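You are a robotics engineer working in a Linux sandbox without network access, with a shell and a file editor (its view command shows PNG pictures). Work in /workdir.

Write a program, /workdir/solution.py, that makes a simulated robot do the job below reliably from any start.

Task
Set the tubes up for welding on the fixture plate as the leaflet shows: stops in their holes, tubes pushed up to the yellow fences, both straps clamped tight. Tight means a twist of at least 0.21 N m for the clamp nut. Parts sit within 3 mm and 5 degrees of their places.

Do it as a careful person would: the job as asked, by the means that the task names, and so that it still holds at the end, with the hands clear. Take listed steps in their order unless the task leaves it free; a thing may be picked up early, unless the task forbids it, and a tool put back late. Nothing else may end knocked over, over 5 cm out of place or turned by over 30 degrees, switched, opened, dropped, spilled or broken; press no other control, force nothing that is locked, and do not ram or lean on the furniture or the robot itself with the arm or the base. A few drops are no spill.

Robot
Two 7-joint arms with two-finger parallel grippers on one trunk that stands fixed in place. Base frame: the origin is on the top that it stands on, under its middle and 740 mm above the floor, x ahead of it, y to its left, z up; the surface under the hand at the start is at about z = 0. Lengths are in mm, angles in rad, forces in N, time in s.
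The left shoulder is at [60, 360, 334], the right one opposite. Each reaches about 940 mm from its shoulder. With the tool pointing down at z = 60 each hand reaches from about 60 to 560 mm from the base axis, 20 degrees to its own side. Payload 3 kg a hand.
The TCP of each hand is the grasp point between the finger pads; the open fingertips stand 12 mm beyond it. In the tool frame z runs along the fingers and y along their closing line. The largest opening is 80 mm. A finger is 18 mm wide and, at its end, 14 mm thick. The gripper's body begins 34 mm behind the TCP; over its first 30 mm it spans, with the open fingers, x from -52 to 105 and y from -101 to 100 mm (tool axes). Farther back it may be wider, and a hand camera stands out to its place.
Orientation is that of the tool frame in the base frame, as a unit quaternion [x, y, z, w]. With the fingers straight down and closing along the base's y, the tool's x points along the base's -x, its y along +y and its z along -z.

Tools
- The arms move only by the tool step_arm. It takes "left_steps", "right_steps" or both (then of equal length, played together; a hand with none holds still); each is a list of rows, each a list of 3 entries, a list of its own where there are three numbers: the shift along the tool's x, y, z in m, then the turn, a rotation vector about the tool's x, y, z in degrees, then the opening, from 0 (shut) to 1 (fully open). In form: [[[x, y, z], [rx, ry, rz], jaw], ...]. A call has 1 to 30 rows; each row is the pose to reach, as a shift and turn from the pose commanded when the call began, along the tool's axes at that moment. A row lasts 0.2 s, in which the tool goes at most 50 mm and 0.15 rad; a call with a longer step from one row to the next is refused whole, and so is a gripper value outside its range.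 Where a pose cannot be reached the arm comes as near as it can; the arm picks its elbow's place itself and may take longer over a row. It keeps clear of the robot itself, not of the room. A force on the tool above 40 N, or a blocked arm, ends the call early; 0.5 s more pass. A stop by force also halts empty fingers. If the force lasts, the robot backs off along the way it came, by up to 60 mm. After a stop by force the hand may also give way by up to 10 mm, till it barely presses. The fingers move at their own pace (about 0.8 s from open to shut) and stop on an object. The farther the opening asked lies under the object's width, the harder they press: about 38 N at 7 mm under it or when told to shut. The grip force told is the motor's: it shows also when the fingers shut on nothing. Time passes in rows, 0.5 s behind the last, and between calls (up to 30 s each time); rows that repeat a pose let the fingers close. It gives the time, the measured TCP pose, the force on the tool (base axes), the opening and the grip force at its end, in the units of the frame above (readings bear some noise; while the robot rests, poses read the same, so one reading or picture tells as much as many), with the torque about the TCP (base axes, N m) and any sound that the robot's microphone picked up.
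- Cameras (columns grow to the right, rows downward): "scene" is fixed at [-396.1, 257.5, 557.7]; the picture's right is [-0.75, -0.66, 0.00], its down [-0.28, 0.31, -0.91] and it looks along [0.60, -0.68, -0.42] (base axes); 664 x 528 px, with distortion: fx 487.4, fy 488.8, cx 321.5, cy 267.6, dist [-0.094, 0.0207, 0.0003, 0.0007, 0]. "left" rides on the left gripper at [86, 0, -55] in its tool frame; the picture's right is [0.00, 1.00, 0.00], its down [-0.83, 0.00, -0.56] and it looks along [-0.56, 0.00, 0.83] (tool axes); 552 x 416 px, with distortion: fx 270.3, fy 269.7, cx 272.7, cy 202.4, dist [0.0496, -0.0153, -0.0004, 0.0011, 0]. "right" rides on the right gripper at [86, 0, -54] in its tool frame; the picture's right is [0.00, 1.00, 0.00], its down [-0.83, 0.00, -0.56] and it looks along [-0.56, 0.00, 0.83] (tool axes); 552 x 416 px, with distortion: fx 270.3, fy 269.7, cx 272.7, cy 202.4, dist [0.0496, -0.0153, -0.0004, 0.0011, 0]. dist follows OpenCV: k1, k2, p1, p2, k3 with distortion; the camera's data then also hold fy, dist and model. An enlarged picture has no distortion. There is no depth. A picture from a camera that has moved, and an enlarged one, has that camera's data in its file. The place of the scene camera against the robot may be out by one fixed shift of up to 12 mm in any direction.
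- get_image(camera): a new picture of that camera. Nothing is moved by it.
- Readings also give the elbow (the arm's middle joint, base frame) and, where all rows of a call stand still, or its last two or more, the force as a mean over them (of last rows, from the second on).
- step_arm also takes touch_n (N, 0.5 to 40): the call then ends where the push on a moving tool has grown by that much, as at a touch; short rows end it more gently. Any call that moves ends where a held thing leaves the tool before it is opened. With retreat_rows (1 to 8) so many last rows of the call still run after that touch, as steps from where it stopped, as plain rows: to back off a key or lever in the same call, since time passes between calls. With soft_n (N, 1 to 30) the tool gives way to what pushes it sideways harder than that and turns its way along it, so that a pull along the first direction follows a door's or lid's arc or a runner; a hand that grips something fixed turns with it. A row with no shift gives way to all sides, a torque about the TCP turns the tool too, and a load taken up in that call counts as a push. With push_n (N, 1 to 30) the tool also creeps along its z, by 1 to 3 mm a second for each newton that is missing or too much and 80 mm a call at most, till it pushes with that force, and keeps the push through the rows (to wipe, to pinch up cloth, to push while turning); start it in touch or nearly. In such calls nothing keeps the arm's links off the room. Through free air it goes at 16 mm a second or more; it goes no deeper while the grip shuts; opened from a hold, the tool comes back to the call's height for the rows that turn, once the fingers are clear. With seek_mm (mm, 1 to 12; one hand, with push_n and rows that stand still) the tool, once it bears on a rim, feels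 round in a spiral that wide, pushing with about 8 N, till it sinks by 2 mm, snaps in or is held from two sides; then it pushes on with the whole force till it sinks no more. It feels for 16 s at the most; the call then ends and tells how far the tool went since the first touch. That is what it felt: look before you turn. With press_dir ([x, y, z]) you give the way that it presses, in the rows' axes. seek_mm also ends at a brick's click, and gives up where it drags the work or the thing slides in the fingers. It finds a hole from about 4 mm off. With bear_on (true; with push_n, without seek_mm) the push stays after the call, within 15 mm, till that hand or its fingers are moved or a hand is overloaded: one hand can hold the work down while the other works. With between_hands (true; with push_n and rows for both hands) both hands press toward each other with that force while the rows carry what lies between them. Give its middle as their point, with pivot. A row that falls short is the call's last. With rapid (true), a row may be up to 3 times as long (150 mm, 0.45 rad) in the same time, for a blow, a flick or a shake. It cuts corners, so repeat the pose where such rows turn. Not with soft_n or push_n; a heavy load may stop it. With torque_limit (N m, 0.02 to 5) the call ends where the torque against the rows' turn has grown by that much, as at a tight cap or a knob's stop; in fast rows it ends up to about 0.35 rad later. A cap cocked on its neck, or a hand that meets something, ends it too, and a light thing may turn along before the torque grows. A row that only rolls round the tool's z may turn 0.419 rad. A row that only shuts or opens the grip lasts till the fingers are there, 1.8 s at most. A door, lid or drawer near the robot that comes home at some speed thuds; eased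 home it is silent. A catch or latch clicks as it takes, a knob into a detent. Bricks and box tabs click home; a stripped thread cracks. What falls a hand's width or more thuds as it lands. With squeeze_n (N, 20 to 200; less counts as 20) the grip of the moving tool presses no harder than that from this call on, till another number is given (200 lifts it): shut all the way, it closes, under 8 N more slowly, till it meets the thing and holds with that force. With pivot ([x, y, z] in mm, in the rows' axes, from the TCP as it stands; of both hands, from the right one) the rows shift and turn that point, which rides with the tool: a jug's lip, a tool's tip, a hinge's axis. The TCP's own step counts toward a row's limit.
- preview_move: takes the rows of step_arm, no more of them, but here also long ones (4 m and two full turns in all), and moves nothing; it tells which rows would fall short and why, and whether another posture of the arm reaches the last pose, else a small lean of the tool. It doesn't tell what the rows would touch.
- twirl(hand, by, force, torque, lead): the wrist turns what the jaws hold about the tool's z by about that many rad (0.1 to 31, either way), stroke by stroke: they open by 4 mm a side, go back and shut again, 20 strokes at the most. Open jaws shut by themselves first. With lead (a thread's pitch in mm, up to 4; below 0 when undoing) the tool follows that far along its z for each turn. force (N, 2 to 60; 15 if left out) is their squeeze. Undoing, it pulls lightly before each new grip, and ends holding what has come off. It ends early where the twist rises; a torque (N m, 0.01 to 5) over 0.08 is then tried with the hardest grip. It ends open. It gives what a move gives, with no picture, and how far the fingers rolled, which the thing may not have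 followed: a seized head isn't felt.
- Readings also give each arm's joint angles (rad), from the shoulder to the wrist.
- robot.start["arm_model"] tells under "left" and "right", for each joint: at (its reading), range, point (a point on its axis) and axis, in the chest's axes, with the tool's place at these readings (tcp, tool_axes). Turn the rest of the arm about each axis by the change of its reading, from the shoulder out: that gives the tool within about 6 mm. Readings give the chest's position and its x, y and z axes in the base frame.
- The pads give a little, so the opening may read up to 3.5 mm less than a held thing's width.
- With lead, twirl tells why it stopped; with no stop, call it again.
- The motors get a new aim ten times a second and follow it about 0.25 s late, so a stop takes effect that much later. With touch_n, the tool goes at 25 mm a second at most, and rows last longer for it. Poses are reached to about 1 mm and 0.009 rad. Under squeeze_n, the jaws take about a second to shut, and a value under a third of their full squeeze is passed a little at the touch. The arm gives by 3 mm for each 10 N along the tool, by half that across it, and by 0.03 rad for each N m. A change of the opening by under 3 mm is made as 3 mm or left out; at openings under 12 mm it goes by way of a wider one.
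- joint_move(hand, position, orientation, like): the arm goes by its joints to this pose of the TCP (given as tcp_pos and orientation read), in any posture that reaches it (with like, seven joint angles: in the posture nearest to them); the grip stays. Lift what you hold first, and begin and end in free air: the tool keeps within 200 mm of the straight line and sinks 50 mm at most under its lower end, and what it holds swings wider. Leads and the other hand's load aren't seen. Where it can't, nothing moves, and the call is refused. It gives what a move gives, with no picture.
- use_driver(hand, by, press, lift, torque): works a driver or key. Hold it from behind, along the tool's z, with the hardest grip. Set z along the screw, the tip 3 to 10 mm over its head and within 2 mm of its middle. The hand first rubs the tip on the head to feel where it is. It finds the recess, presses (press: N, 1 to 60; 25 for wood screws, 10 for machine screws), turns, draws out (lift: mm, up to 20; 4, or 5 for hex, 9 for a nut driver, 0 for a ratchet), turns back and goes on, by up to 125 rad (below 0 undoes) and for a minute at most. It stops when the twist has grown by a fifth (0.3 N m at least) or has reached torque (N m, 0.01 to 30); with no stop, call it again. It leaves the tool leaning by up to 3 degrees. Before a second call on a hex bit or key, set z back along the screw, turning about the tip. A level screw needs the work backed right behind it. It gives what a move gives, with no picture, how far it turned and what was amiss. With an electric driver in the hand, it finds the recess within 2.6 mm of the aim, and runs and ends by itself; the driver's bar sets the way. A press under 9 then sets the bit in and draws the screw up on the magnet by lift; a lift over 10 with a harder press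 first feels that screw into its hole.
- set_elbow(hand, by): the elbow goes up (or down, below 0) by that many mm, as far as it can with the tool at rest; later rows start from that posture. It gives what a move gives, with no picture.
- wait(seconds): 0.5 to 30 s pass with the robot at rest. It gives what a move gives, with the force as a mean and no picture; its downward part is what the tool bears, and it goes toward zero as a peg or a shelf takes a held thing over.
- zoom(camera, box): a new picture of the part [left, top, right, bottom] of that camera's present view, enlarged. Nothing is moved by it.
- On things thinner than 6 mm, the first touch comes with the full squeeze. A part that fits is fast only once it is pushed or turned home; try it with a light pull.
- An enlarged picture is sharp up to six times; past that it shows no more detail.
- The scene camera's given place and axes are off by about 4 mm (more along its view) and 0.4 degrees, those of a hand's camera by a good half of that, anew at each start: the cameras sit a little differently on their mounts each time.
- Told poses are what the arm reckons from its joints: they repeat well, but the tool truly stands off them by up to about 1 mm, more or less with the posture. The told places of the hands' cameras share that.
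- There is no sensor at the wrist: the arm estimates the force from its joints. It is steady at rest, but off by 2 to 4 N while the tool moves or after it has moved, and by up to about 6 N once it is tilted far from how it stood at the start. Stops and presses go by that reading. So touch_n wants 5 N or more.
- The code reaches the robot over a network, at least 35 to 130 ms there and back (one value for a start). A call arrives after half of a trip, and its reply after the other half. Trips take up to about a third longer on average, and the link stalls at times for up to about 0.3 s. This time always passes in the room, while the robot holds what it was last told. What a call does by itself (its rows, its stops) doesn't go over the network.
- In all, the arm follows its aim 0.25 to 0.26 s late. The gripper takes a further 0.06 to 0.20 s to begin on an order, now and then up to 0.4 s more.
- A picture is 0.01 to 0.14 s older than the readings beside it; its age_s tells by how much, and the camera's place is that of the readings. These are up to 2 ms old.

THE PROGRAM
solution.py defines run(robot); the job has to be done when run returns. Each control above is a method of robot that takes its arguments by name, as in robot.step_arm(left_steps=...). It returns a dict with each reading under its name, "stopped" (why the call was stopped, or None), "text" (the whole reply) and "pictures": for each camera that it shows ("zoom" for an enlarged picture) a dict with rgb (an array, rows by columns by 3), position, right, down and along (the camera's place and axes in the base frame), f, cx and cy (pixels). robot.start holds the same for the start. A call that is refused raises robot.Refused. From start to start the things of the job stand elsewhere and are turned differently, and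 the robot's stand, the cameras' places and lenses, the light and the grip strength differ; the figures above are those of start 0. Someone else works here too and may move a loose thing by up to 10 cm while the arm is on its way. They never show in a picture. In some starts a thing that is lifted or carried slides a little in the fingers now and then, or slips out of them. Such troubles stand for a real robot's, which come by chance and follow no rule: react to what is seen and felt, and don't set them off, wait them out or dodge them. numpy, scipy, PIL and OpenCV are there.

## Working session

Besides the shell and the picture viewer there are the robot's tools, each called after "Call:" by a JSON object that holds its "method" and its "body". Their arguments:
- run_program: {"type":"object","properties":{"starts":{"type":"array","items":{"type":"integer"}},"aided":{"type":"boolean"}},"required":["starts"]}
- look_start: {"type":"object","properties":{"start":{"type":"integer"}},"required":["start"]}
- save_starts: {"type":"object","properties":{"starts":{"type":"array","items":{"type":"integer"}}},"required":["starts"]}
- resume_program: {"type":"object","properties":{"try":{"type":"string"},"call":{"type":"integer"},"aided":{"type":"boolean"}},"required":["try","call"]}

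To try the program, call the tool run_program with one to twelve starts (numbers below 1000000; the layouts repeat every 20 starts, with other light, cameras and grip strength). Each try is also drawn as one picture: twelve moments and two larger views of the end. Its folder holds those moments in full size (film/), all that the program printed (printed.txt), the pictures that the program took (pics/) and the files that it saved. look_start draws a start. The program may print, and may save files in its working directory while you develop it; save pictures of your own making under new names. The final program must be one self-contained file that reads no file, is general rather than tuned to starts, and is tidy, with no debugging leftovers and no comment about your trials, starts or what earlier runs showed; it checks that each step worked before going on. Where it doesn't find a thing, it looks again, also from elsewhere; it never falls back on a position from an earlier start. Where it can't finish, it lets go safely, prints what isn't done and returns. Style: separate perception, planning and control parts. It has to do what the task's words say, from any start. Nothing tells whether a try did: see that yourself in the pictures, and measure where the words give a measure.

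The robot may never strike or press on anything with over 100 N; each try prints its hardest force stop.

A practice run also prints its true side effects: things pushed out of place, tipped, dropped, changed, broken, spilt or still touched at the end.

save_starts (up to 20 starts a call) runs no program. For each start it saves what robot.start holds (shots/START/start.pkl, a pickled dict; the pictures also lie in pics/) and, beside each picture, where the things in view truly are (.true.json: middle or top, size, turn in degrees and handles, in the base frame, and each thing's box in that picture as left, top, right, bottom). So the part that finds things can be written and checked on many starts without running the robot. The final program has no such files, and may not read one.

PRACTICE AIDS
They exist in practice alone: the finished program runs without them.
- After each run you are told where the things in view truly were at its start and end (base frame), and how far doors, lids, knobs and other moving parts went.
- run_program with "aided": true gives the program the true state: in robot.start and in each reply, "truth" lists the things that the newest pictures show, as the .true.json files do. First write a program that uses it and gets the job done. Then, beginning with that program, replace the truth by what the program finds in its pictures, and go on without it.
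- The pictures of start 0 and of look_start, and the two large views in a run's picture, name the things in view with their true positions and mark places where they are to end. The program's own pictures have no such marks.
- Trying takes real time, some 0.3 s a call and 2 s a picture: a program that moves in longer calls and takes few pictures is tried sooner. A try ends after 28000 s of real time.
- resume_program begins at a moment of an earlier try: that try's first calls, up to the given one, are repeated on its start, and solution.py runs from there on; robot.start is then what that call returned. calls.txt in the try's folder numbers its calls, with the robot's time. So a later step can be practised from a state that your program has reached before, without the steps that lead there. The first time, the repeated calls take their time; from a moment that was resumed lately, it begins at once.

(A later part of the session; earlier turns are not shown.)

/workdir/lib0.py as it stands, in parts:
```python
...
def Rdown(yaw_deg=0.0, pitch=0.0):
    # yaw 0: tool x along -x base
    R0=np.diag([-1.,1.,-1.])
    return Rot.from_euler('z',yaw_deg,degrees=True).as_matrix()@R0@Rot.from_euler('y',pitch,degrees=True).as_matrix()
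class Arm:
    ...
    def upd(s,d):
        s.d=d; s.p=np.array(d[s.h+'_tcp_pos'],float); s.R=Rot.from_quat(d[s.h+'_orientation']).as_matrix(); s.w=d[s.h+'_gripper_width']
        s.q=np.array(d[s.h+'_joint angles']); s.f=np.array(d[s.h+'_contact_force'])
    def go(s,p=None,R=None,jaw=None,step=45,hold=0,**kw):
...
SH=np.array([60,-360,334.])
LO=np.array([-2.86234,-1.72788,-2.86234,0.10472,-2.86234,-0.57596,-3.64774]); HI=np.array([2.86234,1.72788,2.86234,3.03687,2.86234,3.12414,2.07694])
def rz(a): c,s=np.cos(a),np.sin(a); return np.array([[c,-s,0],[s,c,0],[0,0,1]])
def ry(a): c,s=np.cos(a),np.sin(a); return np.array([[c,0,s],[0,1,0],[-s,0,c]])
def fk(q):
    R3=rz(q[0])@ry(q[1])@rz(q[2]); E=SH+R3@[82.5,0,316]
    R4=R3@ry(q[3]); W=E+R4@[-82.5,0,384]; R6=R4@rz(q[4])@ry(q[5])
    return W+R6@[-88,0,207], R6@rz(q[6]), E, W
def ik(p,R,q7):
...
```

Call:
{"method": "run_program", "body": {"starts": [0]}}

```text
start 0: the program ran to its end; ended at 7 s after 9 calls; force stops 0; side effects: none; picture: runs/007_start0/film.png
truly, at the start (base frame, mm): long tube middle [454.0, -92.0, 13.0], turned 9.0 degrees; long tube middle [318.0, -186.0, 13.0], turned 1.0 degrees; short tube middle [191.0, -261.0, 13.0], turned -8.0 degrees; short tube middle [404.0, -257.0, 13.0], turned -177.0 degrees; short tube middle [515.0, -806.0, 13.0], turned 179.0 degrees; round stop middle [87.0, -527.0, 17.0], turned -150.0 degrees; round stop middle [168.0, -803.0, 17.0], turned -122.0 degrees; round stop middle [37.0, -731.0, 17.0], turned -91.0 degrees; round stop middle [163.0, -556.0, 17.0], turned -136.0 degrees; round stop middle [93.0, -780.0, 17.0], turned 41.0 degrees; round stop middle [68.0, -592.0, 17.0], turned -51.0 degrees; clamp strap middle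 [458.0, -704.0, 6.0], turned -85.0 degrees; clamp strap middle [415.0, -752.0, 6.0], turned -92.0 degrees; clamp nut middle [491.0, -436.0, 6.0], turned -119.0 degrees; clamp nut middle [472.0, -543.0, 6.0], turned 152.0 degrees; stop block middle [260.0, -765.0, 9.0], turned -90.0 degrees
truly, at the end (base frame, mm): long tube middle [454.0, -92.0, 13.0], turned 9.0 degrees; long tube middle [318.0, -186.0, 13.0], turned 1.0 degrees; short tube middle [191.0, -261.0, 13.0], turned -8.0 degrees; short tube middle [404.0, -257.0, 13.0], turned -177.0 degrees; short tube middle [515.0, -806.0, 13.0], turned 179.0 degrees; round stop middle [87.0, -527.0, 17.0], turned -150.0 degrees; round stop middle [168.0, -803.0, 17.0], turned -122.0 degrees; round stop middle [37.0, -731.0, 17.0], turned -91.0 degrees; round stop middle [163.0, -556.0, 17.0], turned -136.0 degrees; round stop middle [93.0, -780.0, 17.0], turned 41.0 degrees; round stop middle [68.0, -592.0, 17.0], turned -51.0 degrees; clamp strap middle [458.0, -704.0, 6.0], turned -85.0 degrees; clamp strap middle [415.0, -752.0, 6.0], turned -92.0 degrees; clamp nut middle [491.0, -436.0, 6.0], turned -119.0 degrees; clamp nut middle [472.0, -543.0, 6.0], turned 152.0 degrees; welding leaflet middle [632.0, -449.0, 133.0], turned -89.0 degrees
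[-0.26 -0.55  0.08  2.98  0.07  0.7  -3.22]
(212.5, -368.6, 40) 180 right hand would fall short: row 2, 3, 4, 5, 6, 7, 8, 9, 10 (row 2: joint 4, 7 at its end (1 is at the shoulder); short by 10.0 mm and 0.0 rad; no clear posture reaches the last pose from here; it does with the tool turned by [-0.192, 0.192, 0.0] rad about the base axes)
(212.5, -368.6, 40) 90 right hand would fall short: row 3, 4, 5, 6, 7, 8, 9, 10 (row 3: the arm would meet the robot's body; short by 6.0 mm and 0.035 rad; no clear posture reaches the last pose from here)
(262.5, -368.6, 40) 180 right hand would fall short: row 4, 5, 6, 7, 8, 9, 10 (row 4: the arm would meet the robot's body; short by 20.0 mm and 0.017 rad; another posture of the arm reaches the last pose)
(312.5, -368.6, 40) 180 right hand would fall short: row 6, 7, 8, 9, 10 (row 6: the arm would meet the robot's body; short by 20.0 mm and 0.017 rad; another posture of the arm reaches the last pose)
(312.5, -368.6, 40) 90 every row is in reach
{'stopped': None, 'every row is in reach': '', 'pictures': {}}
clock: 7.1
left_tcp_pos: [571.0, -112.7, 319.7]
left_orientation: [0.0, 1.0, -0.001, 0.0]
left_contact_force: [0.0, 0.4, 0.8]
left_torque: [-0.12, 0.0, 0.1]
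left_gripper_width: 80.0
left_finger_force: 0.0
left_joint angles: [0.726, 0.476, 0.026, 1.435, -0.012, 1.23, 0.752]
left_elbow: [222.0, 213.9, 577.0]
right_tcp_pos: [335.3, -411.5, 187.2]
right_orientation: [0.997, -0.073, 0.0, -0.002]
right_contact_force: [-1.0, -1.0, -0.9]
right_torque: [0.15, -0.23, 0.1]
right_gripper_width: 80.0
right_finger_force: 0.1
right_joint angles: [-0.742, -0.74, 0.74, 3.033, 0.674, 0.824, -3.641]
right_elbow: [-26.0, -205.2, 609.0]
right hand out of reach, approached as far as the arm can: row 2 (row 2: joint 4, 7 at its end (1 is at the shoulder); short by 9.0 mm and 0.0 rad)
right joints allow a turn about the tool's z of: [6.109, 0.0]
chest position: [0.1, 0.3, 333.9]
chest axes: [[1.0, 0.0, 0.0], [0.0, 1.0, 0.0], [0.0, 0.0, 1.0]]
```

```bash
cd /workdir; cat > kin1.py <<'E'
from lib0 import *
def seg(a,b,r,n): return [(*(np.array(a)+(np.array(b)-np.array(a))*t),r) for t in np.linspace(0,1,n)]
def boxpts(x,y,z,st=20):
    g=[np.linspace(a,b,int(np.ceil((b-a)/st))+1) for a,b in (x,y,z)]
    P=np.stack(np.meshgrid(*g,indexing='ij'),-1).reshape(-1,3)
    m=np.zeros(len(P),bool)
    for i,(a,b) in enumerate((x,y,z)): m|=(P[:,i]==a)|(P[:,i]==b)
    return [(*p,0) for p in P[m]]
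HAND=np.array(boxpts((-21,21),(-102,102),(-60,-34))+boxpts((-30,30),(-102,102),(-115,-70))+boxpts((-52,-30),(-20,20),(-85,-48))+boxpts((75,108),(-13,13),(-80,-48))+boxpts((-40,40),(-100,-40),(-150,-115))+seg((0,0,-140),(0,0,-255),46,6)+boxpts((-9,9),(-30,30),(-30,12)))
L5=np.array(seg((0,95,0),(0,85,-120),42,4)+seg((0,60,-170),(0,0,-260),48,3)+seg((0,50,0),(0,-5,0),50,3)+seg((0,0,-260),(0,0,-330),56,3))
def sd(P,a,b):
    ab=b-a; t=np.clip((P-a)@ab/(ab@ab),0,1); return np.linalg.norm(P-a-t[:,None]*ab,axis=1)
def selfclear(q,verbose=False):
    R1=rz(q[0]); R2=R1@ry(q[1]); R3=R2@rz(q[2]); E=SH+R3@[82.5,0,316]
    R4=R3@ry(q[3]); W=E+R4@[-82.5,0,384]; R5=R4@rz(q[4]); R6=R5@ry(q[5]); p=W+R6@[-88,0,207]; R=R6@rz(q[6])
    P=np.r_[p+HAND[:,:3]@R.T, W+L5[:,:3]@R5.T]; r=np.r_[HAND[:,3],L5[:,3]]
    B=SH*[1,1,0]
    caps=[(B+[0,0,0],B+[0,0,60],72),(B+[-70,25,20],B+[-70,-25,20],75),(B,B+[0,0,200],58),(B+[0,0,200],SH+R1@[0,-70,0],57),(SH+R1@[0,-72,0],SH+R1@[0,72,0],58),(SH+R2@[0,70,0],SH+R2@[0,0,150],57),(SH+R2@[0,0,150],SH+R2@[0,0,220],57)]
    D=np.array([sd(P,a,b)-r-c for a,b,c in caps]); D[5:,-6:]=999
    if verbose:
        i,j=np.unravel_index(D.argmin(),D.shape); return D.min(),i,(np.r_[HAND,L5][j]).round(), j>=len(HAND)
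    return D.min()
def best(P,R,lift=(0,)):
    out=[]
    for q7 in np.arange(-3.6,2.05,0.1):
        for q in ik(np.array(P,float),R,q7):
            jm=np.minimum(q-LO,HI-q).min(); out.append((min(selfclear(q),jm*300),selfclear(q),jm,q))
    return sorted(out,key=lambda t:-t[0])
E
python3 - <<'E'
import sys; sys.path.insert(0,'/workdir')
from kin1 import *
np.set_printoptions(precision=2,suppress=True,linewidth=150)
print('near tube')
for P in [(238,-268,35),(238,-368,35),(238,-468,35),(270,-268,35),(270,-368,35),(270,-468,35)]:
    for yaw in (90,-90):
        s=''
        for pitch in (-35,-25,-15,0,15,25,35):
            b=best(P,Rdown(yaw,pitch)); s+=' | %3d: '%pitch+('%3.0f %.2f q5 %4.1f'%(b[0][1],b[0][2],b[0][3][4]) if b else ' '*16)
        print(P,yaw,s)
print('short tube/strap/nut')
for P in [(312,-268,35),(312,-368,35),(312,-468,35),(337,-368,35),(312,-368,70),(312,-368,110)]:
    for yaw in (0,180):
        s=''
        for pitch in (-30,-20,-10,0,10,20,30):
            b=best(P,Rdown(yaw,pitch)); s+=' | %3d: '%pitch+('%3.0f %.2f q5 %4.1f'%(b[0][1],b[0][2],b[0][3][4]) if b else ' '*16)
        print(P,yaw,s)
print('stops')
for P in [(212,-368,40),(212,-468,40),(212,-168,40),(106,-461,25),(87,-527,25)]:
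  az=np.degrees(np.arctan2(P[1]+360,P[0]-60))
  for dy in (0,45,90,135,180,-135,-45):
        s=''
        for pitch in (-45,-30,-15,0,15,30,45):
            b=best(P,Rdown(az+dy,pitch)); s+=' | %3d: '%pitch+('%3.0f %.2f q5 %4.1f'%(b[0][1],b[0][2],b[0][3][4]) if b else ' '*16)
        print(P,'%4d'%dy,s)
E
```

```text
near tube
(238, -268, 35) 90  | -35:  10 0.21 q5 -2.6 | -25:  16 0.13 q5 -2.4 | -15:  23 0.12 q5 -2.4 |   0:  32 0.19 q5 -2.7 |  15:  40 0.23 q5  2.2 |  25:  45 0.15 q5 -2.7 |  35:  50 0.14 q5  1.4
(238, -268, 35) -90  | -35:  50 0.12 q5  1.2 | -25:  45 0.15 q5  2.7 | -15:  40 0.26 q5 -2.3 |   0:  32 0.13 q5 -2.2 |  15:  21 0.15 q5 -2.5 |  25:  16 0.20 q5 -2.7 |  35:  10 0.18 q5 -2.7
(238, -368, 35) 90  | -35:   6 0.16 q5 -2.4 | -25:   5 0.20 q5 -2.2 | -15:   5 0.07 q5  2.8 |   0:   5 0.04 q5  2.1 |  15:   5 0.04 q5 -2.8 |  25:   5 0.14 q5  2.1 |  35:   5 0.20 q5  2.3
(238, -368, 35) -90  | -35:   5 0.23 q5 -2.5 | -25:   5 0.15 q5  2.1 | -15:   5 0.20 q5 -2.6 |   0:   5 0.13 q5 -2.5 |  15:   5 0.22 q5 -2.6 |  25:   5 0.25 q5 -2.4 |  35:   6 0.17 q5 -2.4
(238, -468, 35) 90  | -35:  63 0.17 q5  1.3 | -25:  57 0.12 q5 -2.7 | -15:  52 0.19 q5 -2.7 |   0:  44 0.25 q5  2.6 |  15:  31 0.15 q5 -2.5 |  25:  23 0.08 q5 -2.8 |  35:  16 0.07 q5  2.0
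(238, -468, 35) -90  | -35:  16 0.20 q5  2.5 | -25:  20 0.17 q5  2.5 | -15:  26 0.14 q5  2.4 |   0:  44 0.18 q5 -2.3 |  15:  52 0.25 q5  2.5 |  25:  57 0.12 q5  2.7 |  35:  63 0.18 q5  1.4
(270, -268, 35) 90  | -35:  40 0.27 q5 -2.3 | -25:  44 0.19 q5 -2.2 | -15:  50 0.25 q5 -2.6 |   0:  58 0.25 q5  2.4 |  15:  63 0.23 q5 -2.4 |  25:  68 0.13 q5  1.5 |  35:  72 0.20 q5  1.4
(270, -268, 35) -90  | -35:  72 0.19 q5  1.3 | -25:  68 0.12 q5  2.7 | -15:  63 0.22 q5 -2.4 |   0:  58 0.20 q5  2.1 |  15:  50 0.25 q5 -2.5 |  25:  44 0.25 q5 -2.5 |  35:  40 0.28 q5  2.4
(270, -368, 35) 90  | -35:  38 0.14 q5 -2.5 | -25:  37 0.22 q5 -2.1 | -15:  37 0.20 q5  2.7 |   0:  36 0.15 q5 -2.1 |  15:  36 0.16 q5  2.1 |  25:  36 0.25 q5  2.5 |  35:  36 0.19 q5  2.5
(270, -368, 35) -90  | -35:  36 0.18 q5 -2.5 | -25:  36 0.32 q5 -2.5 | -15:  36 0.12 q5  2.6 |   0:  36 0.25 q5  2.6 |  15:  37 0.20 q5  2.1 |  25:  37 0.23 q5  2.2 |  35:  38 0.17 q5 -2.7
(270, -468, 35) 90  | -35:  83 0.22 q5  1.3 | -25:  78 0.16 q5  1.7 | -15:  73 0.22 q5  2.6 |   0:  67 0.28 q5 -2.3 |  15:  57 0.26 q5 -2.6 |  25:  50 0.24 q5 -2.4 |  35:  45 0.25 q5  2.3
(270, -468, 35) -90  | -35:  45 0.17 q5  2.0 | -25:  50 0.27 q5  2.5 | -15:  56 0.24 q5  2.4 |   0:  67 0.28 q5  2.3 |  15:  73 0.22 q5 -2.6 |  25:  78 0.14 q5  1.3 |  35:  83 0.23 q5  1.3
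short tube/strap/nut
(312, -268, 35) 0  | -30:  58 0.12 q5 -2.7 | -20:  75 0.21 q5 -2.6 | -10:  85 0.30 q5  2.5 |   0:  94 0.34 q5  2.3 |  10:  92 0.18 q5  1.4 |  20: 101 0.28 q5  1.3 |  30: 110 0.38 q5  1.2
(312, -268, 35) 180  | -30: 103 0.30 q5  0.6 | -20:  94 0.20 q5  0.8 | -10: 126 0.15 q5 -2.7 |   0: 113 0.34 q5  2.4 |  10: 103 0.31 q5 -2.5 |  20:  72 0.20 q5 -2.6 |  30:  54 0.12 q5 -2.7
(312, -368, 35) 0  | -30:                  | -20:  19 0.08 q5  2.8 | -10:  64 0.25 q5  2.5 |   0:  74 0.34 q5  2.5 |  10:  87 0.16 q5  2.6 |  20:  97 0.24 q5  1.3 |  30: 108 0.36 q5  1.3
(312, -368, 35) 180  | -30:  82 0.26 q5 -0.5 | -20:  46 0.14 q5 -0.5 | -10: 122 0.16 q5  2.7 |   0: 109 0.37 q5  2.5 |  10:  83 0.25 q5  2.6 |  20:  21 0.06 q5  2.8 |  30:                 
(312, -468, 35) 0  | -30:  68 0.15 q5  2.7 | -20:  84 0.23 q5  2.6 | -10:  94 0.33 q5  2.5 |   0: 102 0.33 q5  2.5 |  10:  92 0.19 q5  1.3 |  20: 102 0.30 q5  1.4 |  30: 110 0.39 q5  1.2
(312, -468, 35) 180  | -30:  98 0.31 q5 -0.6 | -20:  62 0.21 q5 -0.6 | -10:  93 0.18 q5  1.4 |   0: 115 0.33 q5 -2.5 |  10: 102 0.32 q5 -2.5 |  20:  89 0.23 q5  2.6 |  30:  64 0.15 q5  2.7
(337, -368, 35) 0  | -30:  12 0.04 q5  2.7 | -20:  42 0.17 q5  2.7 | -10:  89 0.32 q5  2.5 |   0:  99 0.33 q5  2.5 |  10:  94 0.21 q5  1.3 |  20: 104 0.32 q5  1.3 |  30: 114 0.41 q5  1.3
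(337, -368, 35) 180  | -30: 105 0.34 q5 -0.5 | -20:  70 0.22 q5 -0.5 | -10:  36 0.12 q5 -0.7 |   0: 116 0.33 q5  2.5 |  10: 105 0.32 q5  2.5 |  20:  44 0.14 q5  2.7 |  30:  13 0.04 q5 -2.7
(312, -368, 70) 0  | -30:                  | -20:   0 0.03 q5  2.4 | -10:  71 0.23 q5  2.6 |   0:  83 0.27 q5  2.6 |  10:  65 0.11 q5  1.4 |  20:  95 0.22 q5  1.3 |  30: 105 0.33 q5  1.2
(312, -368, 70) 180  | -30:  70 0.24 q5 -0.5 | -20:  39 0.12 q5 -0.5 | -10: 121 0.09 q5  2.8 |   0: 109 0.27 q5 -2.6 |  10:  97 0.24 q5  2.6 |  20:  -0 0.04 q5  2.4 |  30:                 
(312, -368, 110) 0  | -30:                  | -20:  60 0.12 q5  2.7 | -10:  37 0.16 q5  2.7 |   0:  86 0.15 q5  2.7 |  10:  59 0.09 q5  1.4 |  20:  93 0.20 q5  1.2 |  30: 103 0.32 q5  1.1
(312, -368, 110) 180  | -30:  70 0.24 q5 -0.6 | -20:  46 0.12 q5 -0.6 | -10:  -7 0.04 q5 -1.0 |   0:  93 0.15 q5  2.7 |  10:  38 0.15 q5 -2.7 |  20:  60 0.12 q5  2.7 |  30:                 
stops
(212, -368, 40)    0  | -45:                  | -30:                  | -15:                  |   0: -20 0.08 q5  2.6 |  15:   2 0.14 q5  2.1 |  30:  25 0.07 q5  1.5 |  45:  52 0.20 q5  0.9
(212, -368, 40)   45  | -45: -50 0.10 q5 -2.7 | -30: -33 0.03 q5 -2.8 | -15:                  |   0:  16 0.09 q5 -2.7 |  15:  26 0.09 q5  2.8 |  30:  36 0.08 q5  2.8 |  45:  46 0.16 q5  1.2
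(212, -368, 40)   90  | -45: -18 0.05 q5  2.5 | -30: -19 0.23 q5  2.6 | -15: -20 0.12 q5  2.6 |   0: -19 0.10 q5 -2.7 |  15: -20 0.09 q5 -2.4 |  30: -19 0.14 q5  2.7 |  45: -18 0.08 q5 -2.6
(212, -368, 40)  135  | -45:  46 0.13 q5  1.0 | -30:  36 0.07 q5 -2.8 | -15:  26 0.21 q5 -2.7 |   0:  16 0.08 q5 -2.6 |  15:                  |  30: -33 0.03 q5 -2.8 |  45: -50 0.13 q5  2.6
(212, -368, 40)  180  | -45:  66 0.14 q5  0.5 | -30: -37 0.03 q5 -1.1 | -15:  49 0.22 q5  2.4 |   0:  32 0.10 q5 -2.8 |  15:                  |  30:                  |  45:                 
(212, -368, 40) -135  | -45:  46 0.17 q5  1.2 | -30:  36 0.07 q5  2.8 | -15:  26 0.09 q5  2.0 |   0:  10 0.09 q5  2.7 |  15:                  |  30: -50 0.04 q5 -2.8 |  45: -50 0.08 q5 -2.4
(212, -368, 40)  -45  | -45: -50 0.13 q5  2.7 | -30: -50 0.03 q5 -2.8 | -15:                  |   0:  10 0.10 q5  2.7 |  15:  26 0.12 q5  2.1 |  30:  36 0.07 q5 -2.7 |  45:  46 0.16 q5  1.2
(212, -468, 40)    0  | -45:                  | -30:                  | -15:                  |   0:  11 0.08 q5 -2.3 |  15:  37 0.17 q5  2.6 |  30:  59 0.17 q5  1.4 |  45:  86 0.34 q5  1.1
(212, -468, 40)   45  | -45: -16 0.14 q5 -2.6 | -30:  -1 0.08 q5  2.8 | -15:  21 0.08 q5  2.6 |   0:  44 0.18 q5 -2.7 |  15:  53 0.21 q5  2.4 |  30:  64 0.09 q5  1.3 |  45:  73 0.24 q5  1.1
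(212, -468, 40)   90  | -45:  15 0.06 q5  2.7 | -30:  14 0.24 q5 -2.4 | -15:  14 0.08 q5 -2.8 |   0:  14 0.11 q5  2.3 |  15:  14 0.20 q5 -2.5 |  30:  14 0.25 q5 -2.5 |  45:  15 0.06 q5  1.4
(212, -468, 40)  135  | -45:  73 0.21 q5  0.9 | -30:  63 0.09 q5  1.3 | -15:  53 0.19 q5  2.3 |   0:  44 0.19 q5  2.6 |  15:  21 0.09 q5 -2.7 |  30:  -1 0.03 q5 -2.5 |  45: -16 0.14 q5  2.5
(212, -468, 40)  180  | -45:  81 0.24 q5 -0.4 | -30:  62 0.06 q5  0.5 | -15:  82 0.18 q5 -2.6 |   0:  65 0.19 q5 -2.6 |  15:                  |  30:                  |  45:                 
(212, -468, 40) -135  | -45:  73 0.18 q5  1.1 | -30:  64 0.10 q5  1.4 | -15:  53 0.24 q5  2.6 |   0:  39 0.15 q5 -2.7 |  15:   5 0.09 q5  2.7 |  30: -19 0.06 q5 -2.6 |  45: -26 0.15 q5 -2.6
(212, -468, 40)  -45  | -45: -26 0.16 q5 -2.7 | -30: -19 0.04 q5 -2.5 | -15:   5 0.05 q5 -2.8 |   0:  39 0.16 q5 -2.5 |  15:  53 0.23 q5  2.5 |  30:  64 0.10 q5  1.4 |  45:  73 0.26 q5  1.3
(212, -168, 40)    0  | -45:                  | -30:                  | -15:  33 0.17 q5  2.7 |   0:  68 0.24 q5  2.0 |  15:  87 0.17 q5  1.4 |  30: 106 0.34 q5  1.3 |  45: 119 0.48 q5  1.0
(212, -168, 40)   45  | -45:  36 0.19 q5  2.7 | -30:  49 0.14 q5  2.4 | -15:  77 0.24 q5  2.6 |   0:  96 0.33 q5  2.4 |  15: 106 0.13 q5  2.6 |  30:  99 0.26 q5  1.3 |  45: 110 0.38 q5  0.9
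(212, -168, 40)   90  | -45:  72 0.17 q5  1.9 | -30:  72 0.20 q5  2.6 | -15:  72 0.31 q5 -2.3 |   0:  72 0.34 q5 -2.4 |  15:  72 0.27 q5 -2.6 |  30:  72 0.19 q5 -2.6 |  45:  72 0.18 q5  1.3
(212, -168, 40)  135  | -45: 108 0.35 q5  0.8 | -30:  97 0.24 q5  1.1 | -15: 106 0.14 q5  2.7 |   0:  96 0.33 q5 -2.4 |  15:  77 0.24 q5 -2.6 |  30:  44 0.18 q5 -2.5 |  45:  36 0.23 q5  2.6
(212, -168, 40)  180  | -45: 114 0.44 q5 -0.7 | -30:  74 0.23 q5 -0.5 | -15: 126 0.08 q5 -2.8 |   0: 107 0.35 q5 -2.5 |  15:  36 0.14 q5 -2.7 |  30:                  |  45:                 
(212, -168, 40) -135  | -45: 104 0.34 q5 -0.7 | -30:  98 0.25 q5  1.2 | -15: 106 0.14 q5 -2.7 |   0:  94 0.35 q5 -2.5 |  15:  62 0.24 q5  2.6 |  30:  39 0.14 q5  2.7 |  45:  25 0.11 q5 -2.7
(212, -168, 40)  -45  | -45:  25 0.22 q5  2.5 | -30:  39 0.17 q5 -2.7 | -15:  62 0.24 q5 -2.6 |   0:  94 0.32 q5  2.5 |  15: 106 0.14 q5 -2.7 |  30: 100 0.28 q5  1.5 |  45: 113 0.42 q5  1.2
(106, -461, 25)    0  | -45: -100 0.07 q5 -2.8 | -30:                  | -15:                  |   0:                  |  15: -39 0.04 q5 -2.1 |  30: -17 0.12 q5  2.7 |  45:  11 0.15 q5  1.3
(106, -461, 25)   45  | -45: -65 0.05 q5  2.2 | -30:                  | -15:                  |   0:                  |  15:  -5 0.14 q5  2.6 |  30:   6 0.08 q5  2.2 |  45:   8 0.06 q5  1.1
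(106, -461, 25)   90  | -45: -59 0.04 q5  2.8 | -30: -62 0.16 q5 -2.5 | -15: -63 0.06 q5 -2.8 |   0:                  |  15: -63 0.03 q5 -2.6 |  30: -62 0.07 q5 -2.1 |  45: -59 0.06 q5 -2.3
(106, -461, 25)  135  | -45:  -7 0.04 q5  0.9 | -30: -12 0.09 q5  2.8 | -15: -17 0.12 q5  2.6 |   0:                  |  15:                  |  30:                  |  45: -65 0.06 q5 -2.2
(106, -461, 25)  180  | -45:  25 0.05 q5  0.7 | -30:  24 0.11 q5  2.6 | -15:   5 0.09 q5 -2.3 |   0:                  |  15:                  |  30:                  |  45: -100 0.03 q5  2.6
(106, -461, 25) -135  | -45:   8 0.08 q5  1.3 | -30:   6 0.09 q5 -2.8 | -15:  -5 0.05 q5  2.2 |   0:                  |  15:                  |  30:                  |  45: -65 0.06 q5  2.2
(106, -461, 25)  -45  | -45: -65 0.15 q5 -2.6 | -30:                  | -15:                  |   0:                  |  15: -17 0.09 q5  2.4 |  30: -12 0.13 q5  2.4 |  45:  -7 0.07 q5  1.2
(87, -527, 25)    0  | -45:                  | -30:                  | -15:                  |   0:  -9 0.09 q5  2.4 |  15:  15 0.08 q5  2.8 |  30:  42 0.14 q5  1.4 |  45:  69 0.30 q5  1.2
(87, -527, 25)   45  | -45: -37 0.08 q5 -2.5 | -30: -18 0.04 q5 -2.8 | -15:  -7 0.05 q5  2.7 |   0:  13 0.08 q5  2.3 |  15:  38 0.14 q5  1.9 |  30:  48 0.08 q5  1.4 |  45:  58 0.22 q5  1.2
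(87, -527, 25)   90  | -45: -12 0.07 q5  2.5 | -30:  -5 0.09 q5 -2.6 | -15:  -5 0.04 q5 -2.1 |   0:  -4 0.03 q5 -2.2 |  15:  -5 0.12 q5  2.3 |  30:  -5 0.12 q5 -2.7 |  45:  -4 0.03 q5 -2.4
(87, -527, 25)  135  | -45:  25 0.14 q5  0.6 | -30:  19 0.07 q5  2.7 | -15:  12 0.27 q5  2.5 |   0:   6 0.04 q5 -2.3 |  15:  -1 0.05 q5 -2.7 |  30: -18 0.07 q5  2.7 |  45: -37 0.14 q5  2.5
(87, -527, 25)  180  | -45:  62 0.22 q5 -0.6 | -30:  64 0.04 q5  0.7 | -15:  62 0.21 q5  2.3 |   0:  46 0.16 q5 -2.7 |  15:                  |  30:                  |  45:                 
(87, -527, 25) -135  | -45:  58 0.18 q5  1.2 | -30:  48 0.08 q5  2.8 | -15:  38 0.29 q5  2.5 |   0:  24 0.10 q5 -2.4 |  15: -11 0.07 q5  2.8 |  30: -36 0.06 q5 -2.7 |  45: -44 0.12 q5 -2.7
(87, -527, 25)  -45  | -45: -44 0.17 q5 -2.6 | -30: -36 0.03 q5  2.6 | -15: -11 0.04 q5 -2.6 |   0:   6 0.11 q5  2.4 |  15:  12 0.27 q5  2.6 |  30:  19 0.07 q5 -2.7 |  45:  25 0.11 q5 -0.2
```

```bash
cd /workdir; cat lib0.py > solution.py; tail -n +2 kin1.py >> solution.py; cat >> solution.py <<'E'
def jm(robot,A,q):
    p,R,_,_=fk(q)
    try:
        d=robot.joint_move(hand='right',position=[float(v) for v in p],orientation=[float(v) for v in Rot.from_matrix(R).as_quat()],like=[float(v) for v in q]); A.upd(d)
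        print('JM',q,'->',A.q,'err',A.p-p,d['clock'],d['stopped'],[l for l in d['text'].split('\n') if not l.startswith(('left_','right_','chest','clock','right joints'))])
    except robot.Refused as e: print('refused',q,e)
def st(A,p,R,**k):
    d=A.go(p,R,**k); print('ST',p,'->',A.p,A.q,selfclear(A.q,True),[l for l in d['text'].split('\n') if not l.startswith(('left_','right_','chest','clock','right joints'))])
def run(robot):
    np.set_printoptions(precision=2,suppress=True,linewidth=150)
    A=Arm(robot,'right')
    A.go([330,-560,150],Rdown(45)); print(A.q)
    b=[t for t in best((312,-468,110),Rdown(90)) if t[3][4]>0]; q=b[0][3]; q0=A.q.copy()
    for t in (0.33,0.66,1): print(fk(q0+(q-q0)*t)[0])
    jm(robot,A,q)
    st(A,[312,-468,80],Rdown(90))
    st(A,[312,-468,130],Rdown(90))
    st(A,[262,-468,100],Rdown(90))
    st(A,[238,-468,70],Rdown(90))
    robot.get_image(camera='scene')
    st(A,[270,-368,90],Rdown(90))
    st(A,[270,-368,60],Rdown(90))
    st(A,[220,-368,60],Rdown(90),step=3)
    st(A,[270,-368,90],Rdown(90))
    st(A,[270,-368,90],Rdown(180))
    st(A,[212,-368,90],Rdown(180))
    st(A,[212,-368,45],Rdown(180))
    robot.get_image(camera='scene')
    st(A,[172,-368,45],Rdown(180),step=3)
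    st(A,[212,-368,100],Rdown(180))
    st(A,[312,-368,120],Rdown(180))
    st(A,[412,-368,120],Rdown(180))
    st(A,[412,-368,120],Rdown(90))
    st(A,[312,-368,110],Rdown(90))
    d=robot.twirl(hand='right',by=3.0); A.upd(d); print(d['text'])
E
```

```text
(no output)
```

Call:
{"method": "run_program", "body": {"starts": [0]}}

```text
start 0: the program ran to its end; ended at 36 s after 22 calls; force stops 1, the hardest at 105 N; side effects: none; picture: runs/008_start0/film.png
truly, at the start (base frame, mm): long tube middle [454.0, -92.0, 13.0], turned 9.0 degrees; long tube middle [318.0, -186.0, 13.0], turned 1.0 degrees; short tube middle [191.0, -261.0, 13.0], turned -8.0 degrees; short tube middle [404.0, -257.0, 13.0], turned -177.0 degrees; short tube middle [515.0, -806.0, 13.0], turned 179.0 degrees; round stop middle [87.0, -527.0, 17.0], turned -150.0 degrees; round stop middle [168.0, -803.0, 17.0], turned -122.0 degrees; round stop middle [37.0, -731.0, 17.0], turned -91.0 degrees; round stop middle [163.0, -556.0, 17.0], turned -136.0 degrees; round stop middle [93.0, -780.0, 17.0], turned 41.0 degrees; round stop middle [68.0, -592.0, 17.0], turned -51.0 degrees; clamp strap middle [458.0, -704.0, 6.0], turned -85.0 degrees; clamp strap middle [415.0, -752.0, 6.0], turned -92.0 degrees; clamp nut middle [491.0, -436.0, 6.0], turned -119.0 degrees; clamp nut middle [472.0, -543.0, 6.0], turned 152.0 degrees; stop block middle [260.0, -765.0, 9.0], turned -90.0 degrees
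truly, at the end (base frame, mm): long tube middle [454.0, -92.0, 13.0], turned 9.0 degrees; long tube middle [318.0, -186.0, 13.0], turned 1.0 degrees; short tube middle [191.0, -261.0, 13.0], turned -8.0 degrees; short tube middle [404.0, -257.0, 13.0], turned -177.0 degrees; short tube middle [515.0, -806.0, 13.0], turned 179.0 degrees; round stop middle [87.0, -527.0, 17.0], turned -150.0 degrees; round stop middle [168.0, -803.0, 17.0], turned -122.0 degrees; round stop middle [37.0, -731.0, 17.0], turned -91.0 degrees; round stop middle [93.0, -780.0, 17.0], turned 41.0 degrees; round stop middle [68.0, -592.0, 17.0], turned -51.0 degrees; clamp strap middle [458.0, -704.0, 6.0], turned -85.0 degrees; clamp strap middle [415.0, -752.0, 6.0], turned -92.0 degrees; clamp nut middle [491.0, -436.0, 6.0], turned -119.0 degrees; welding leaflet middle [632.0, -449.0, 133.0], turned -89.0 degrees; rubber glide middle [486.0, -6.0, 6.0], turned -90.0 degrees; rubber glide middle [414.0, -6.0, 6.0], turned -90.0 degrees
] [-0.09  0.07  0.46  3.04  2.29 -0.04  1.22] (np.float64(40.44420204953569), np.int64(0), array([-52.,   0., -48.,   0.]), np.False_) ["right hand out of reach, approached as far as the arm can: row 4 (row 4: the arm would meet the robot's body; short by 5.0 mm and 0.0 rad)", 'stops so far: 1, the hardest at 105 N']
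ST [212, -368, 100] -> [ 215.3 -368.    55.2] [-0.09  0.08  0.46  3.04  2.29 -0.04  1.22] (np.float64(39.93519494494382), np.int64(0), array([-52.,   0., -48.,   0.]), np.False_) ['right hand out of reach, approached as far as the arm can: row 1 (row 1: joint 4 at its end (1 is at the shoulder); short by 45.0 mm and 0.0 rad)', 'stops so far: 1, the hardest at 105 N']
ST [312, -368, 120] -> [ 311.6 -367.7  120.2] [-1.26  0.26  1.41  2.69  2.55 -0.48  0.68] (np.float64(81.60263760662019), np.int64(4), array([   0.,    0., -209.,   46.]), np.False_) ['stops so far: 1, the hardest at 105 N']
ST [412, -368, 120] -> [ 411.9 -367.9  120.2] [-0.58  0.35  0.67  2.33  2.75 -0.57  0.39] (np.float64(135.1658019686078), np.int64(6), array([   0.,    0., -260.,   48.]), np.True_) ['stops so far: 1, the hardest at 105 N']
ST [412, -368, 120] -> [ 411.8 -368.1  119.4] [-0.42  0.32  0.48  2.31  2.86 -0.56  1.84] (np.float64(135.90157397256255), np.int64(6), array([   0.,    0., -260.,   48.]), np.True_) ['stops so far: 1, the hardest at 105 N']
ST [312, -368, 110] -> [ 311.6 -368.5  109.7] [-0.75  0.14  0.8   2.65  2.88 -0.4   1.85] (np.float64(91.11764583801676), np.int64(2), array([-10., 102., -85.,   0.]), np.False_) ['stops so far: 1, the hardest at 105 N']
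clock: 35.7
left_tcp_pos: [571.0, -113.2, 319.5]
left_orientation: [0.0, 1.0, -0.001, 0.0]
left_contact_force: [1.0, 0.1, -1.3]
left_mean force: [0.95, 0.09, -1.36]
left_torque: [0.07, 0.11, 0.11]
left_gripper_width: 80.0
left_finger_force: 0.0
left_joint angles: [0.726, 0.478, 0.028, 1.433, -0.012, 1.23, 0.754]
left_elbow: [222.0, 213.0, 577.1]
right_tcp_pos: [311.7, -368.6, 110.2]
right_orientation: [0.708, -0.706, 0.001, -0.001]
right_contact_force: [0.0, 1.0, -1.7]
right_mean force: [-0.14, 0.98, -1.73]
right_torque: [-0.19, 0.0, 0.14]
right_gripper_width: 0.0
right_finger_force: 22.0
right_joint angles: [-0.768, 0.141, 0.819, 2.651, 2.875, -0.403, 1.859]
right_elbow: [173.9, -386.9, 638.9]
chest position: [0.1, 0.2, 333.9]
chest axes: [[1.0, 0.0, 0.0], [0.0, 1.0, 0.0], [0.0, 0.0, 1.0]]
stops so far: 1, the hardest at 105 N
fingers rolled: 0.0
strokes: 0
stopped: the jaws are shut, and hold nothing
```

```bash
cd /workdir; head -22 runs/008_start0/printed.txt | sed 's/np.float64//g; s/np.int64//g'
```

```text
[-0.92 -0.27  0.33  2.92  0.19  0.49 -1.56]
[ 387.02 -592.21  151.43]
[ 360.09 -589.93  126.69]
[ 312. -468.  110.]
JM [-1.24  0.23  0.97  2.6   2.69 -0.45  1.7 ] -> [-1.22  0.23  0.95  2.6   2.69 -0.45  1.7 ] err [ 0.  -0.  -0.1] 7.7 None []
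ST [312, -468, 80] -> [ 312.  -468.3   79.8] [-1.05  0.31  0.8   2.61  2.53 -0.38  1.87] ((109.98142260245947), (0), array([-21., 102., -34.,   0.]), np.False_) []
ST [312, -468, 130] -> [ 311.5 -467.5  130.5] [-1.36  0.17  1.06  2.59  2.82 -0.49  1.54] ((92.54436083782662), (4), array([ -30.,  102., -115.,    0.]), np.False_) []
ST [262, -468, 100] -> [ 262.3 -467.9   99.6] [-1.38  0.15  1.    2.73  2.79 -0.35  1.53] ((69.08634604315388), (2), array([-30., 102., -85.,   0.]), np.False_) []
ST [238, -468, 70] -> [ 238.5 -467.7   70.1] [-1.17  0.18  0.81  2.81  2.57 -0.24  1.77] ((51.3071510994868), (2), array([-30., 102., -70.,   0.]), np.False_) []
ST [270, -368, 90] -> [ 269.5 -368.    88.7] [-0.81  0.13  0.92  2.79  2.75 -0.3   2.05] ((50.337870128583205), (2), array([ -7., 102., -34.,   0.]), np.False_) []
ST [270, -368, 60] -> [ 269.6 -367.6   80.2] [-0.66  0.15  0.77  2.79  2.72 -0.27  2.08] ((48.813113605832896), (0), array([ -7., 102., -34.,   0.]), np.False_) ['stops so far: 1, the hardest at 105 N', 'stopped in row 1 (right hand): the force on the tool passed its limit at 105 N (the readings are from after the stop); the commanded pose is now the measured one']
ST [220, -368, 60] -> [ 267.5 -368.1   79.4] [-0.64  0.14  0.76  2.8   2.73 -0.25  2.08] ((46.035746156924446), (0), array([ -7., 102., -34.,   0.]), np.False_) ["right hand out of reach, approached as far as the arm can: row 4 (row 4: the arm would meet the robot's body; short by 6.0 mm and 0.0 rad)", 'stops so far: 1, the hardest at 105 N']
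ST [270, -368, 90] -> [ 266.2 -367.8   88.7] [-0.74  0.13  0.82  2.78  2.82 -0.3   1.96] ((46.45040755628146), (2), array([ -7., 102., -34.,   0.]), np.False_) ['stops so far: 1, the hardest at 105 N']
ST [270, -368, 90] -> [ 270.5 -367.6   89.8] [-1.1   0.19  1.26  2.82  2.55 -0.32  0.72] ((49.24424013655215), (4), array([   0.,    0., -255.,   46.]), np.False_) ['stops so far: 1, the hardest at 105 N']
ST [212, -368, 90] -> [ 248.8 -368.    89.7] [-1.24  0.13  1.39  2.87  2.66 -0.28  0.61] ((21.58956607872851), (4), array([   0.,    0., -255.,   46.]), np.False_) ["right hand out of reach, approached as far as the arm can: row 1 (row 1: the arm would meet the robot's body; short by 7.0 mm and 0.0 rad)", 'stops so far: 1, the hardest at 105 N']
ST [212, -368, 45] -> [ 221.5 -367.6   57.1] [-0.45  0.09  0.81  3.04  2.22 -0.07  1.28] ((46.8148759045056), (0), array([-52.,   0., -48.,   0.]), np.False_) ['right hand out of reach, approached as far as the arm can: row 2 (row 2: joint 4 at its end (1 is at the shoulder); short by 16.0 mm and 0.0 rad)', 'stops so far: 1, the hardest at 105 N']
ST [172, -368, 45] -> [ 215.2 -367.9   55.3] [-0.09  0.07  0.46  3.04  2.29 -0.04  1.22] ((40.44420204953569), (0), array([-52.,   0., -48.,   0.]), np.False_) ["right hand out of reach, approached as far as the arm can: row 4 (row 4: the arm would meet the robot's body; short by 5.0 mm and 0.0 rad)", 'stops so far: 1, the hardest at 105 N']
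ST [212, -368, 100] -> [ 215.3 -368.    55.2] [-0.09  0.08  0.46  3.04  2.29 -0.04  1.22] ((39.93519494494382), (0), array([-52.,   0., -48.,   0.]), np.False_) ['right hand out of reach, approached as far as the arm can: row 1 (row 1: joint 4 at its end (1 is at the shoulder); short by 45.0 mm and 0.0 rad)', 'stops so far: 1, the hardest at 105 N']
ST [312, -368, 120] -> [ 311.6 -367.7  120.2] [-1.26  0.26  1.41  2.69  2.55 -0.48  0.68] ((81.60263760662019), (4), array([   0.,    0., -209.,   46.]), np.False_) ['stops so far: 1, the hardest at 105 N']
ST [412, -368, 120] -> [ 411.9 -367.9  120.2] [-0.58  0.35  0.67  2.33  2.75 -0.57  0.39] ((135.1658019686078), (6), array([   0.,    0., -260.,   48.]), np.True_) ['stops so far: 1, the hardest at 105 N']
ST [412, -368, 120] -> [ 411.8 -368.1  119.4] [-0.42  0.32  0.48  2.31  2.86 -0.56  1.84] ((135.90157397256255), (6), array([   0.,    0., -260.,   48.]), np.True_) ['stops so far: 1, the hardest at 105 N']
ST [312, -368, 110] -> [ 311.6 -368.5  109.7] [-0.75  0.14  0.8   2.65  2.88 -0.4   1.85] ((91.11764583801676), (2), array([-10., 102., -85.,   0.]), np.False_) ['stops so far: 1, the hardest at 105 N']
```

View /workdir/runs/008_start0/film.png

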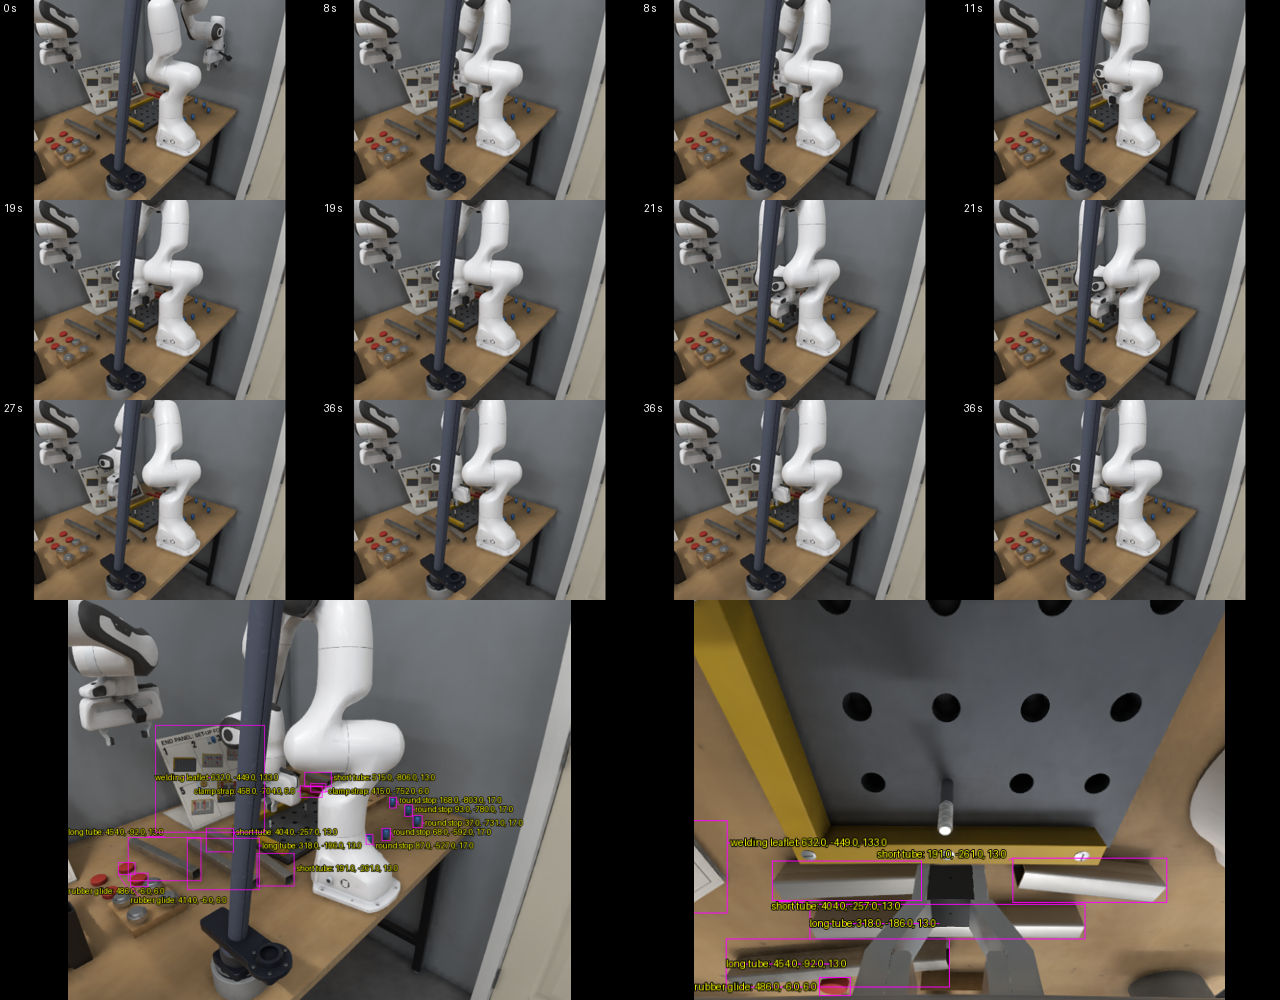

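```bash
cd /workdir
cat lib0.py > solution.py; tail -n +2 kin1.py >> solution.py; cat >> solution.py <<'E'
import re
def jm(robot,A,q):
    p,R,_,_=fk(q)
    try:
        d=robot.joint_move(hand='right',position=[float(v) for v in p],orientation=[float(v) for v in Rot.from_matrix(R).as_quat()],like=[float(v) for v in q]); A.upd(d); return True
    except robot.Refused as e: print('refused',q,e)
def run(robot):
    np.set_printoptions(precision=2,suppress=True,linewidth=150)
    A=Arm(robot,'right'); A.go(jaw=0.45,hold=3)
    out=[]
    for az in (45,0,-30,-60,-80):
      u=np.array([np.cos(np.radians(az)),np.sin(np.radians(az)),0]); B=SH*[1,1,0]
      for dy,pitch in [(0,45),(0,60),(0,75),(0,90),(40,60),(-40,60)]:
        R=Rdown(az+dy,pitch); P=B+u*200+[0,0,130]
        b=[t for t in best(P,R) if abs(t[3][4])<1.6]
        if not b or not jm(robot,A,b[0][3]): continue
        for z in (25,70):
            res=None
            for r0,st in ((165,3),):
                rs=[r0-st*i for i in range(29)]
                rows=[[list(A.R.T@(B+u*r+[0,0,z]-A.p)/1000),[0,0,0],0.45] for r in [190]+rs]
                t=robot.preview_move(right_steps=rows)['text']
                m=re.search(r'\(row (\d+): ([^;]*); short by ([\d.]+)',t)
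                if m:
                    k=int(m.group(1)); r=([190]+rs)[k-1]; 
                    print(az,dy,pitch,z,'row',k,'r',r,m.group(2),m.group(3),t[-60:]); out.append((az,dy,pitch,z,r,m.group(2),float(m.group(3))))
                else: print(az,dy,pitch,z,t)
    pickle.dump(out,open('probe.pkl','wb'))
E
```

```text
(no output)
```

Call:
{"method": "run_program", "body": {"starts": [4]}}

```text
start 4: the program ran to its end; ended at 100 s after 91 calls; force stops 1, the hardest at 72 N; side effects: none; picture: runs/009_start4/film.png
truly, at the start (base frame, mm): long tube middle [341.0, -199.0, 13.0], turned -5.0 degrees; long tube middle [365.0, -260.0, 13.0], turned 0.0 degrees; short tube middle [297.0, -352.0, 13.0], turned 8.0 degrees; short tube middle [484.0, -421.0, 13.0], turned -94.0 degrees; short tube middle [478.0, -823.0, 13.0], turned 9.0 degrees; round stop middle [165.0, -470.0, 17.0], turned 124.0 degrees; round stop middle [442.0, -677.0, 17.0], turned -75.0 degrees; round stop middle [583.0, -907.0, 17.0], turned 21.0 degrees; round stop middle [100.0, -530.0, 17.0], turned 119.0 degrees; round stop middle [96.0, -789.0, 17.0], turned -29.0 degrees; round stop middle [418.0, -982.0, 17.0], turned 156.0 degrees; clamp strap middle [266.0, -755.0, 6.0], turned -90.0 degrees; clamp strap middle [93.0, -656.0, 6.0], turned 12.0 degrees; clamp nut middle [448.0, -323.0, 6.0], turned -10.0 degrees; clamp nut middle [490.0, -581.0, 6.0], turned 43.0 degrees; rubber glide middle [486.0, -34.0, 6.0], turned -90.0 degrees
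truly, at the end (base frame, mm): long tube middle [341.0, -199.0, 13.0], turned -5.0 degrees; long tube middle [365.0, -260.0, 13.0], turned 0.0 degrees; short tube middle [297.0, -352.0, 13.0], turned 8.0 degrees; short tube middle [484.0, -421.0, 13.0], turned -94.0 degrees; short tube middle [478.0, -823.0, 13.0], turned 9.0 degrees; round stop middle [165.0, -470.0, 17.0], turned 124.0 degrees; round stop middle [442.0, -677.0, 17.0], turned -75.0 degrees; round stop middle [583.0, -907.0, 17.0], turned 21.0 degrees; round stop middle [100.0, -530.0, 17.0], turned 119.0 degrees; round stop middle [418.0, -982.0, 17.0], turned 156.0 degrees; clamp strap middle [266.0, -755.0, 6.0], turned -90.0 degrees; clamp strap middle [93.0, -656.0, 6.0], turned 12.0 degrees; clamp nut middle [448.0, -323.0, 6.0], turned -10.0 degrees; clamp nut middle [490.0, -581.0, 6.0], turned 43.0 degrees; rubber glide middle [486.0, -34.0, 6.0], turned -90.0 degrees; rubber glide middle [486.0, -106.0, 6.0], turned -90.0 degrees
he arm would meet the robot's body 3.0 d 0.0 rad; no clear posture reaches the last pose from here)
-60 0 75 70 row 23 r 102 the arm would meet the robot's body 6.0 d 0.0 rad; no clear posture reaches the last pose from here)
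-60 0 90 25 row 23 r 102 the arm would meet the robot's body 4.0 d 0.0 rad; no clear posture reaches the last pose from here)
-60 0 90 70 row 23 r 102 the arm would meet the robot's body 4.0 d 0.0 rad; no clear posture reaches the last pose from here)
-60 40 60 25 row 23 r 102 the arm would meet the robot's body 3.0 d 0.0 rad; no clear posture reaches the last pose from here)
-60 40 60 70 row 23 r 102 the arm would meet the robot's body 6.0 d 0.0 rad; no clear posture reaches the last pose from here)
-60 -40 60 25 row 21 r 108 the arm would meet the robot's body 5.0 d 0.0 rad; no clear posture reaches the last pose from here)
-60 -40 60 70 row 18 r 117 the arm would meet the robot's body 6.0 d 0.0 rad; no clear posture reaches the last pose from here)
-80 0 45 25 row 17 r 120 the arm would meet the robot's body 4.0 d 0.0 rad; no clear posture reaches the last pose from here)
-80 0 45 70 row 19 r 114 the arm would meet the robot's body 5.0 d 0.0 rad; no clear posture reaches the last pose from here)
-80 0 60 25 row 26 r 93 the arm would meet the robot's body 4.0 d 0.0 rad; no clear posture reaches the last pose from here)
-80 0 60 70 row 23 r 102 the arm would meet the robot's body 4.0 d 0.0 rad; no clear posture reaches the last pose from here)
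-80 0 75 25 row 25 r 96 the arm would meet the robot's body 3.0 d 0.0 rad; no clear posture reaches the last pose from here)
-80 0 75 70 row 23 r 102 the arm would meet the robot's body 3.0 d 0.0 rad; no clear posture reaches the last pose from here)
-80 0 90 25 row 24 r 99 the arm would meet the robot's body 3.0 d 0.0 rad; no clear posture reaches the last pose from here)
-80 0 90 70 row 24 r 99 the arm would meet the robot's body 4.0 d 0.0 rad; no clear posture reaches the last pose from here)
-80 40 60 25 row 25 r 96 the arm would meet the robot's body 5.0 d 0.0 rad; no clear posture reaches the last pose from here)
-80 40 60 70 row 24 r 99 the arm would meet the robot's body 6.0 d 0.0 rad; no clear posture reaches the last pose from here)
-80 -40 60 25 row 18 r 117 the arm would meet the robot's body 6.0 d 0.0 rad; no clear posture reaches the last pose from here)
-80 -40 60 70 row 17 r 120 the arm would meet the robot's body 3.0 d 0.0 rad; no clear posture reaches the last pose from here)
```

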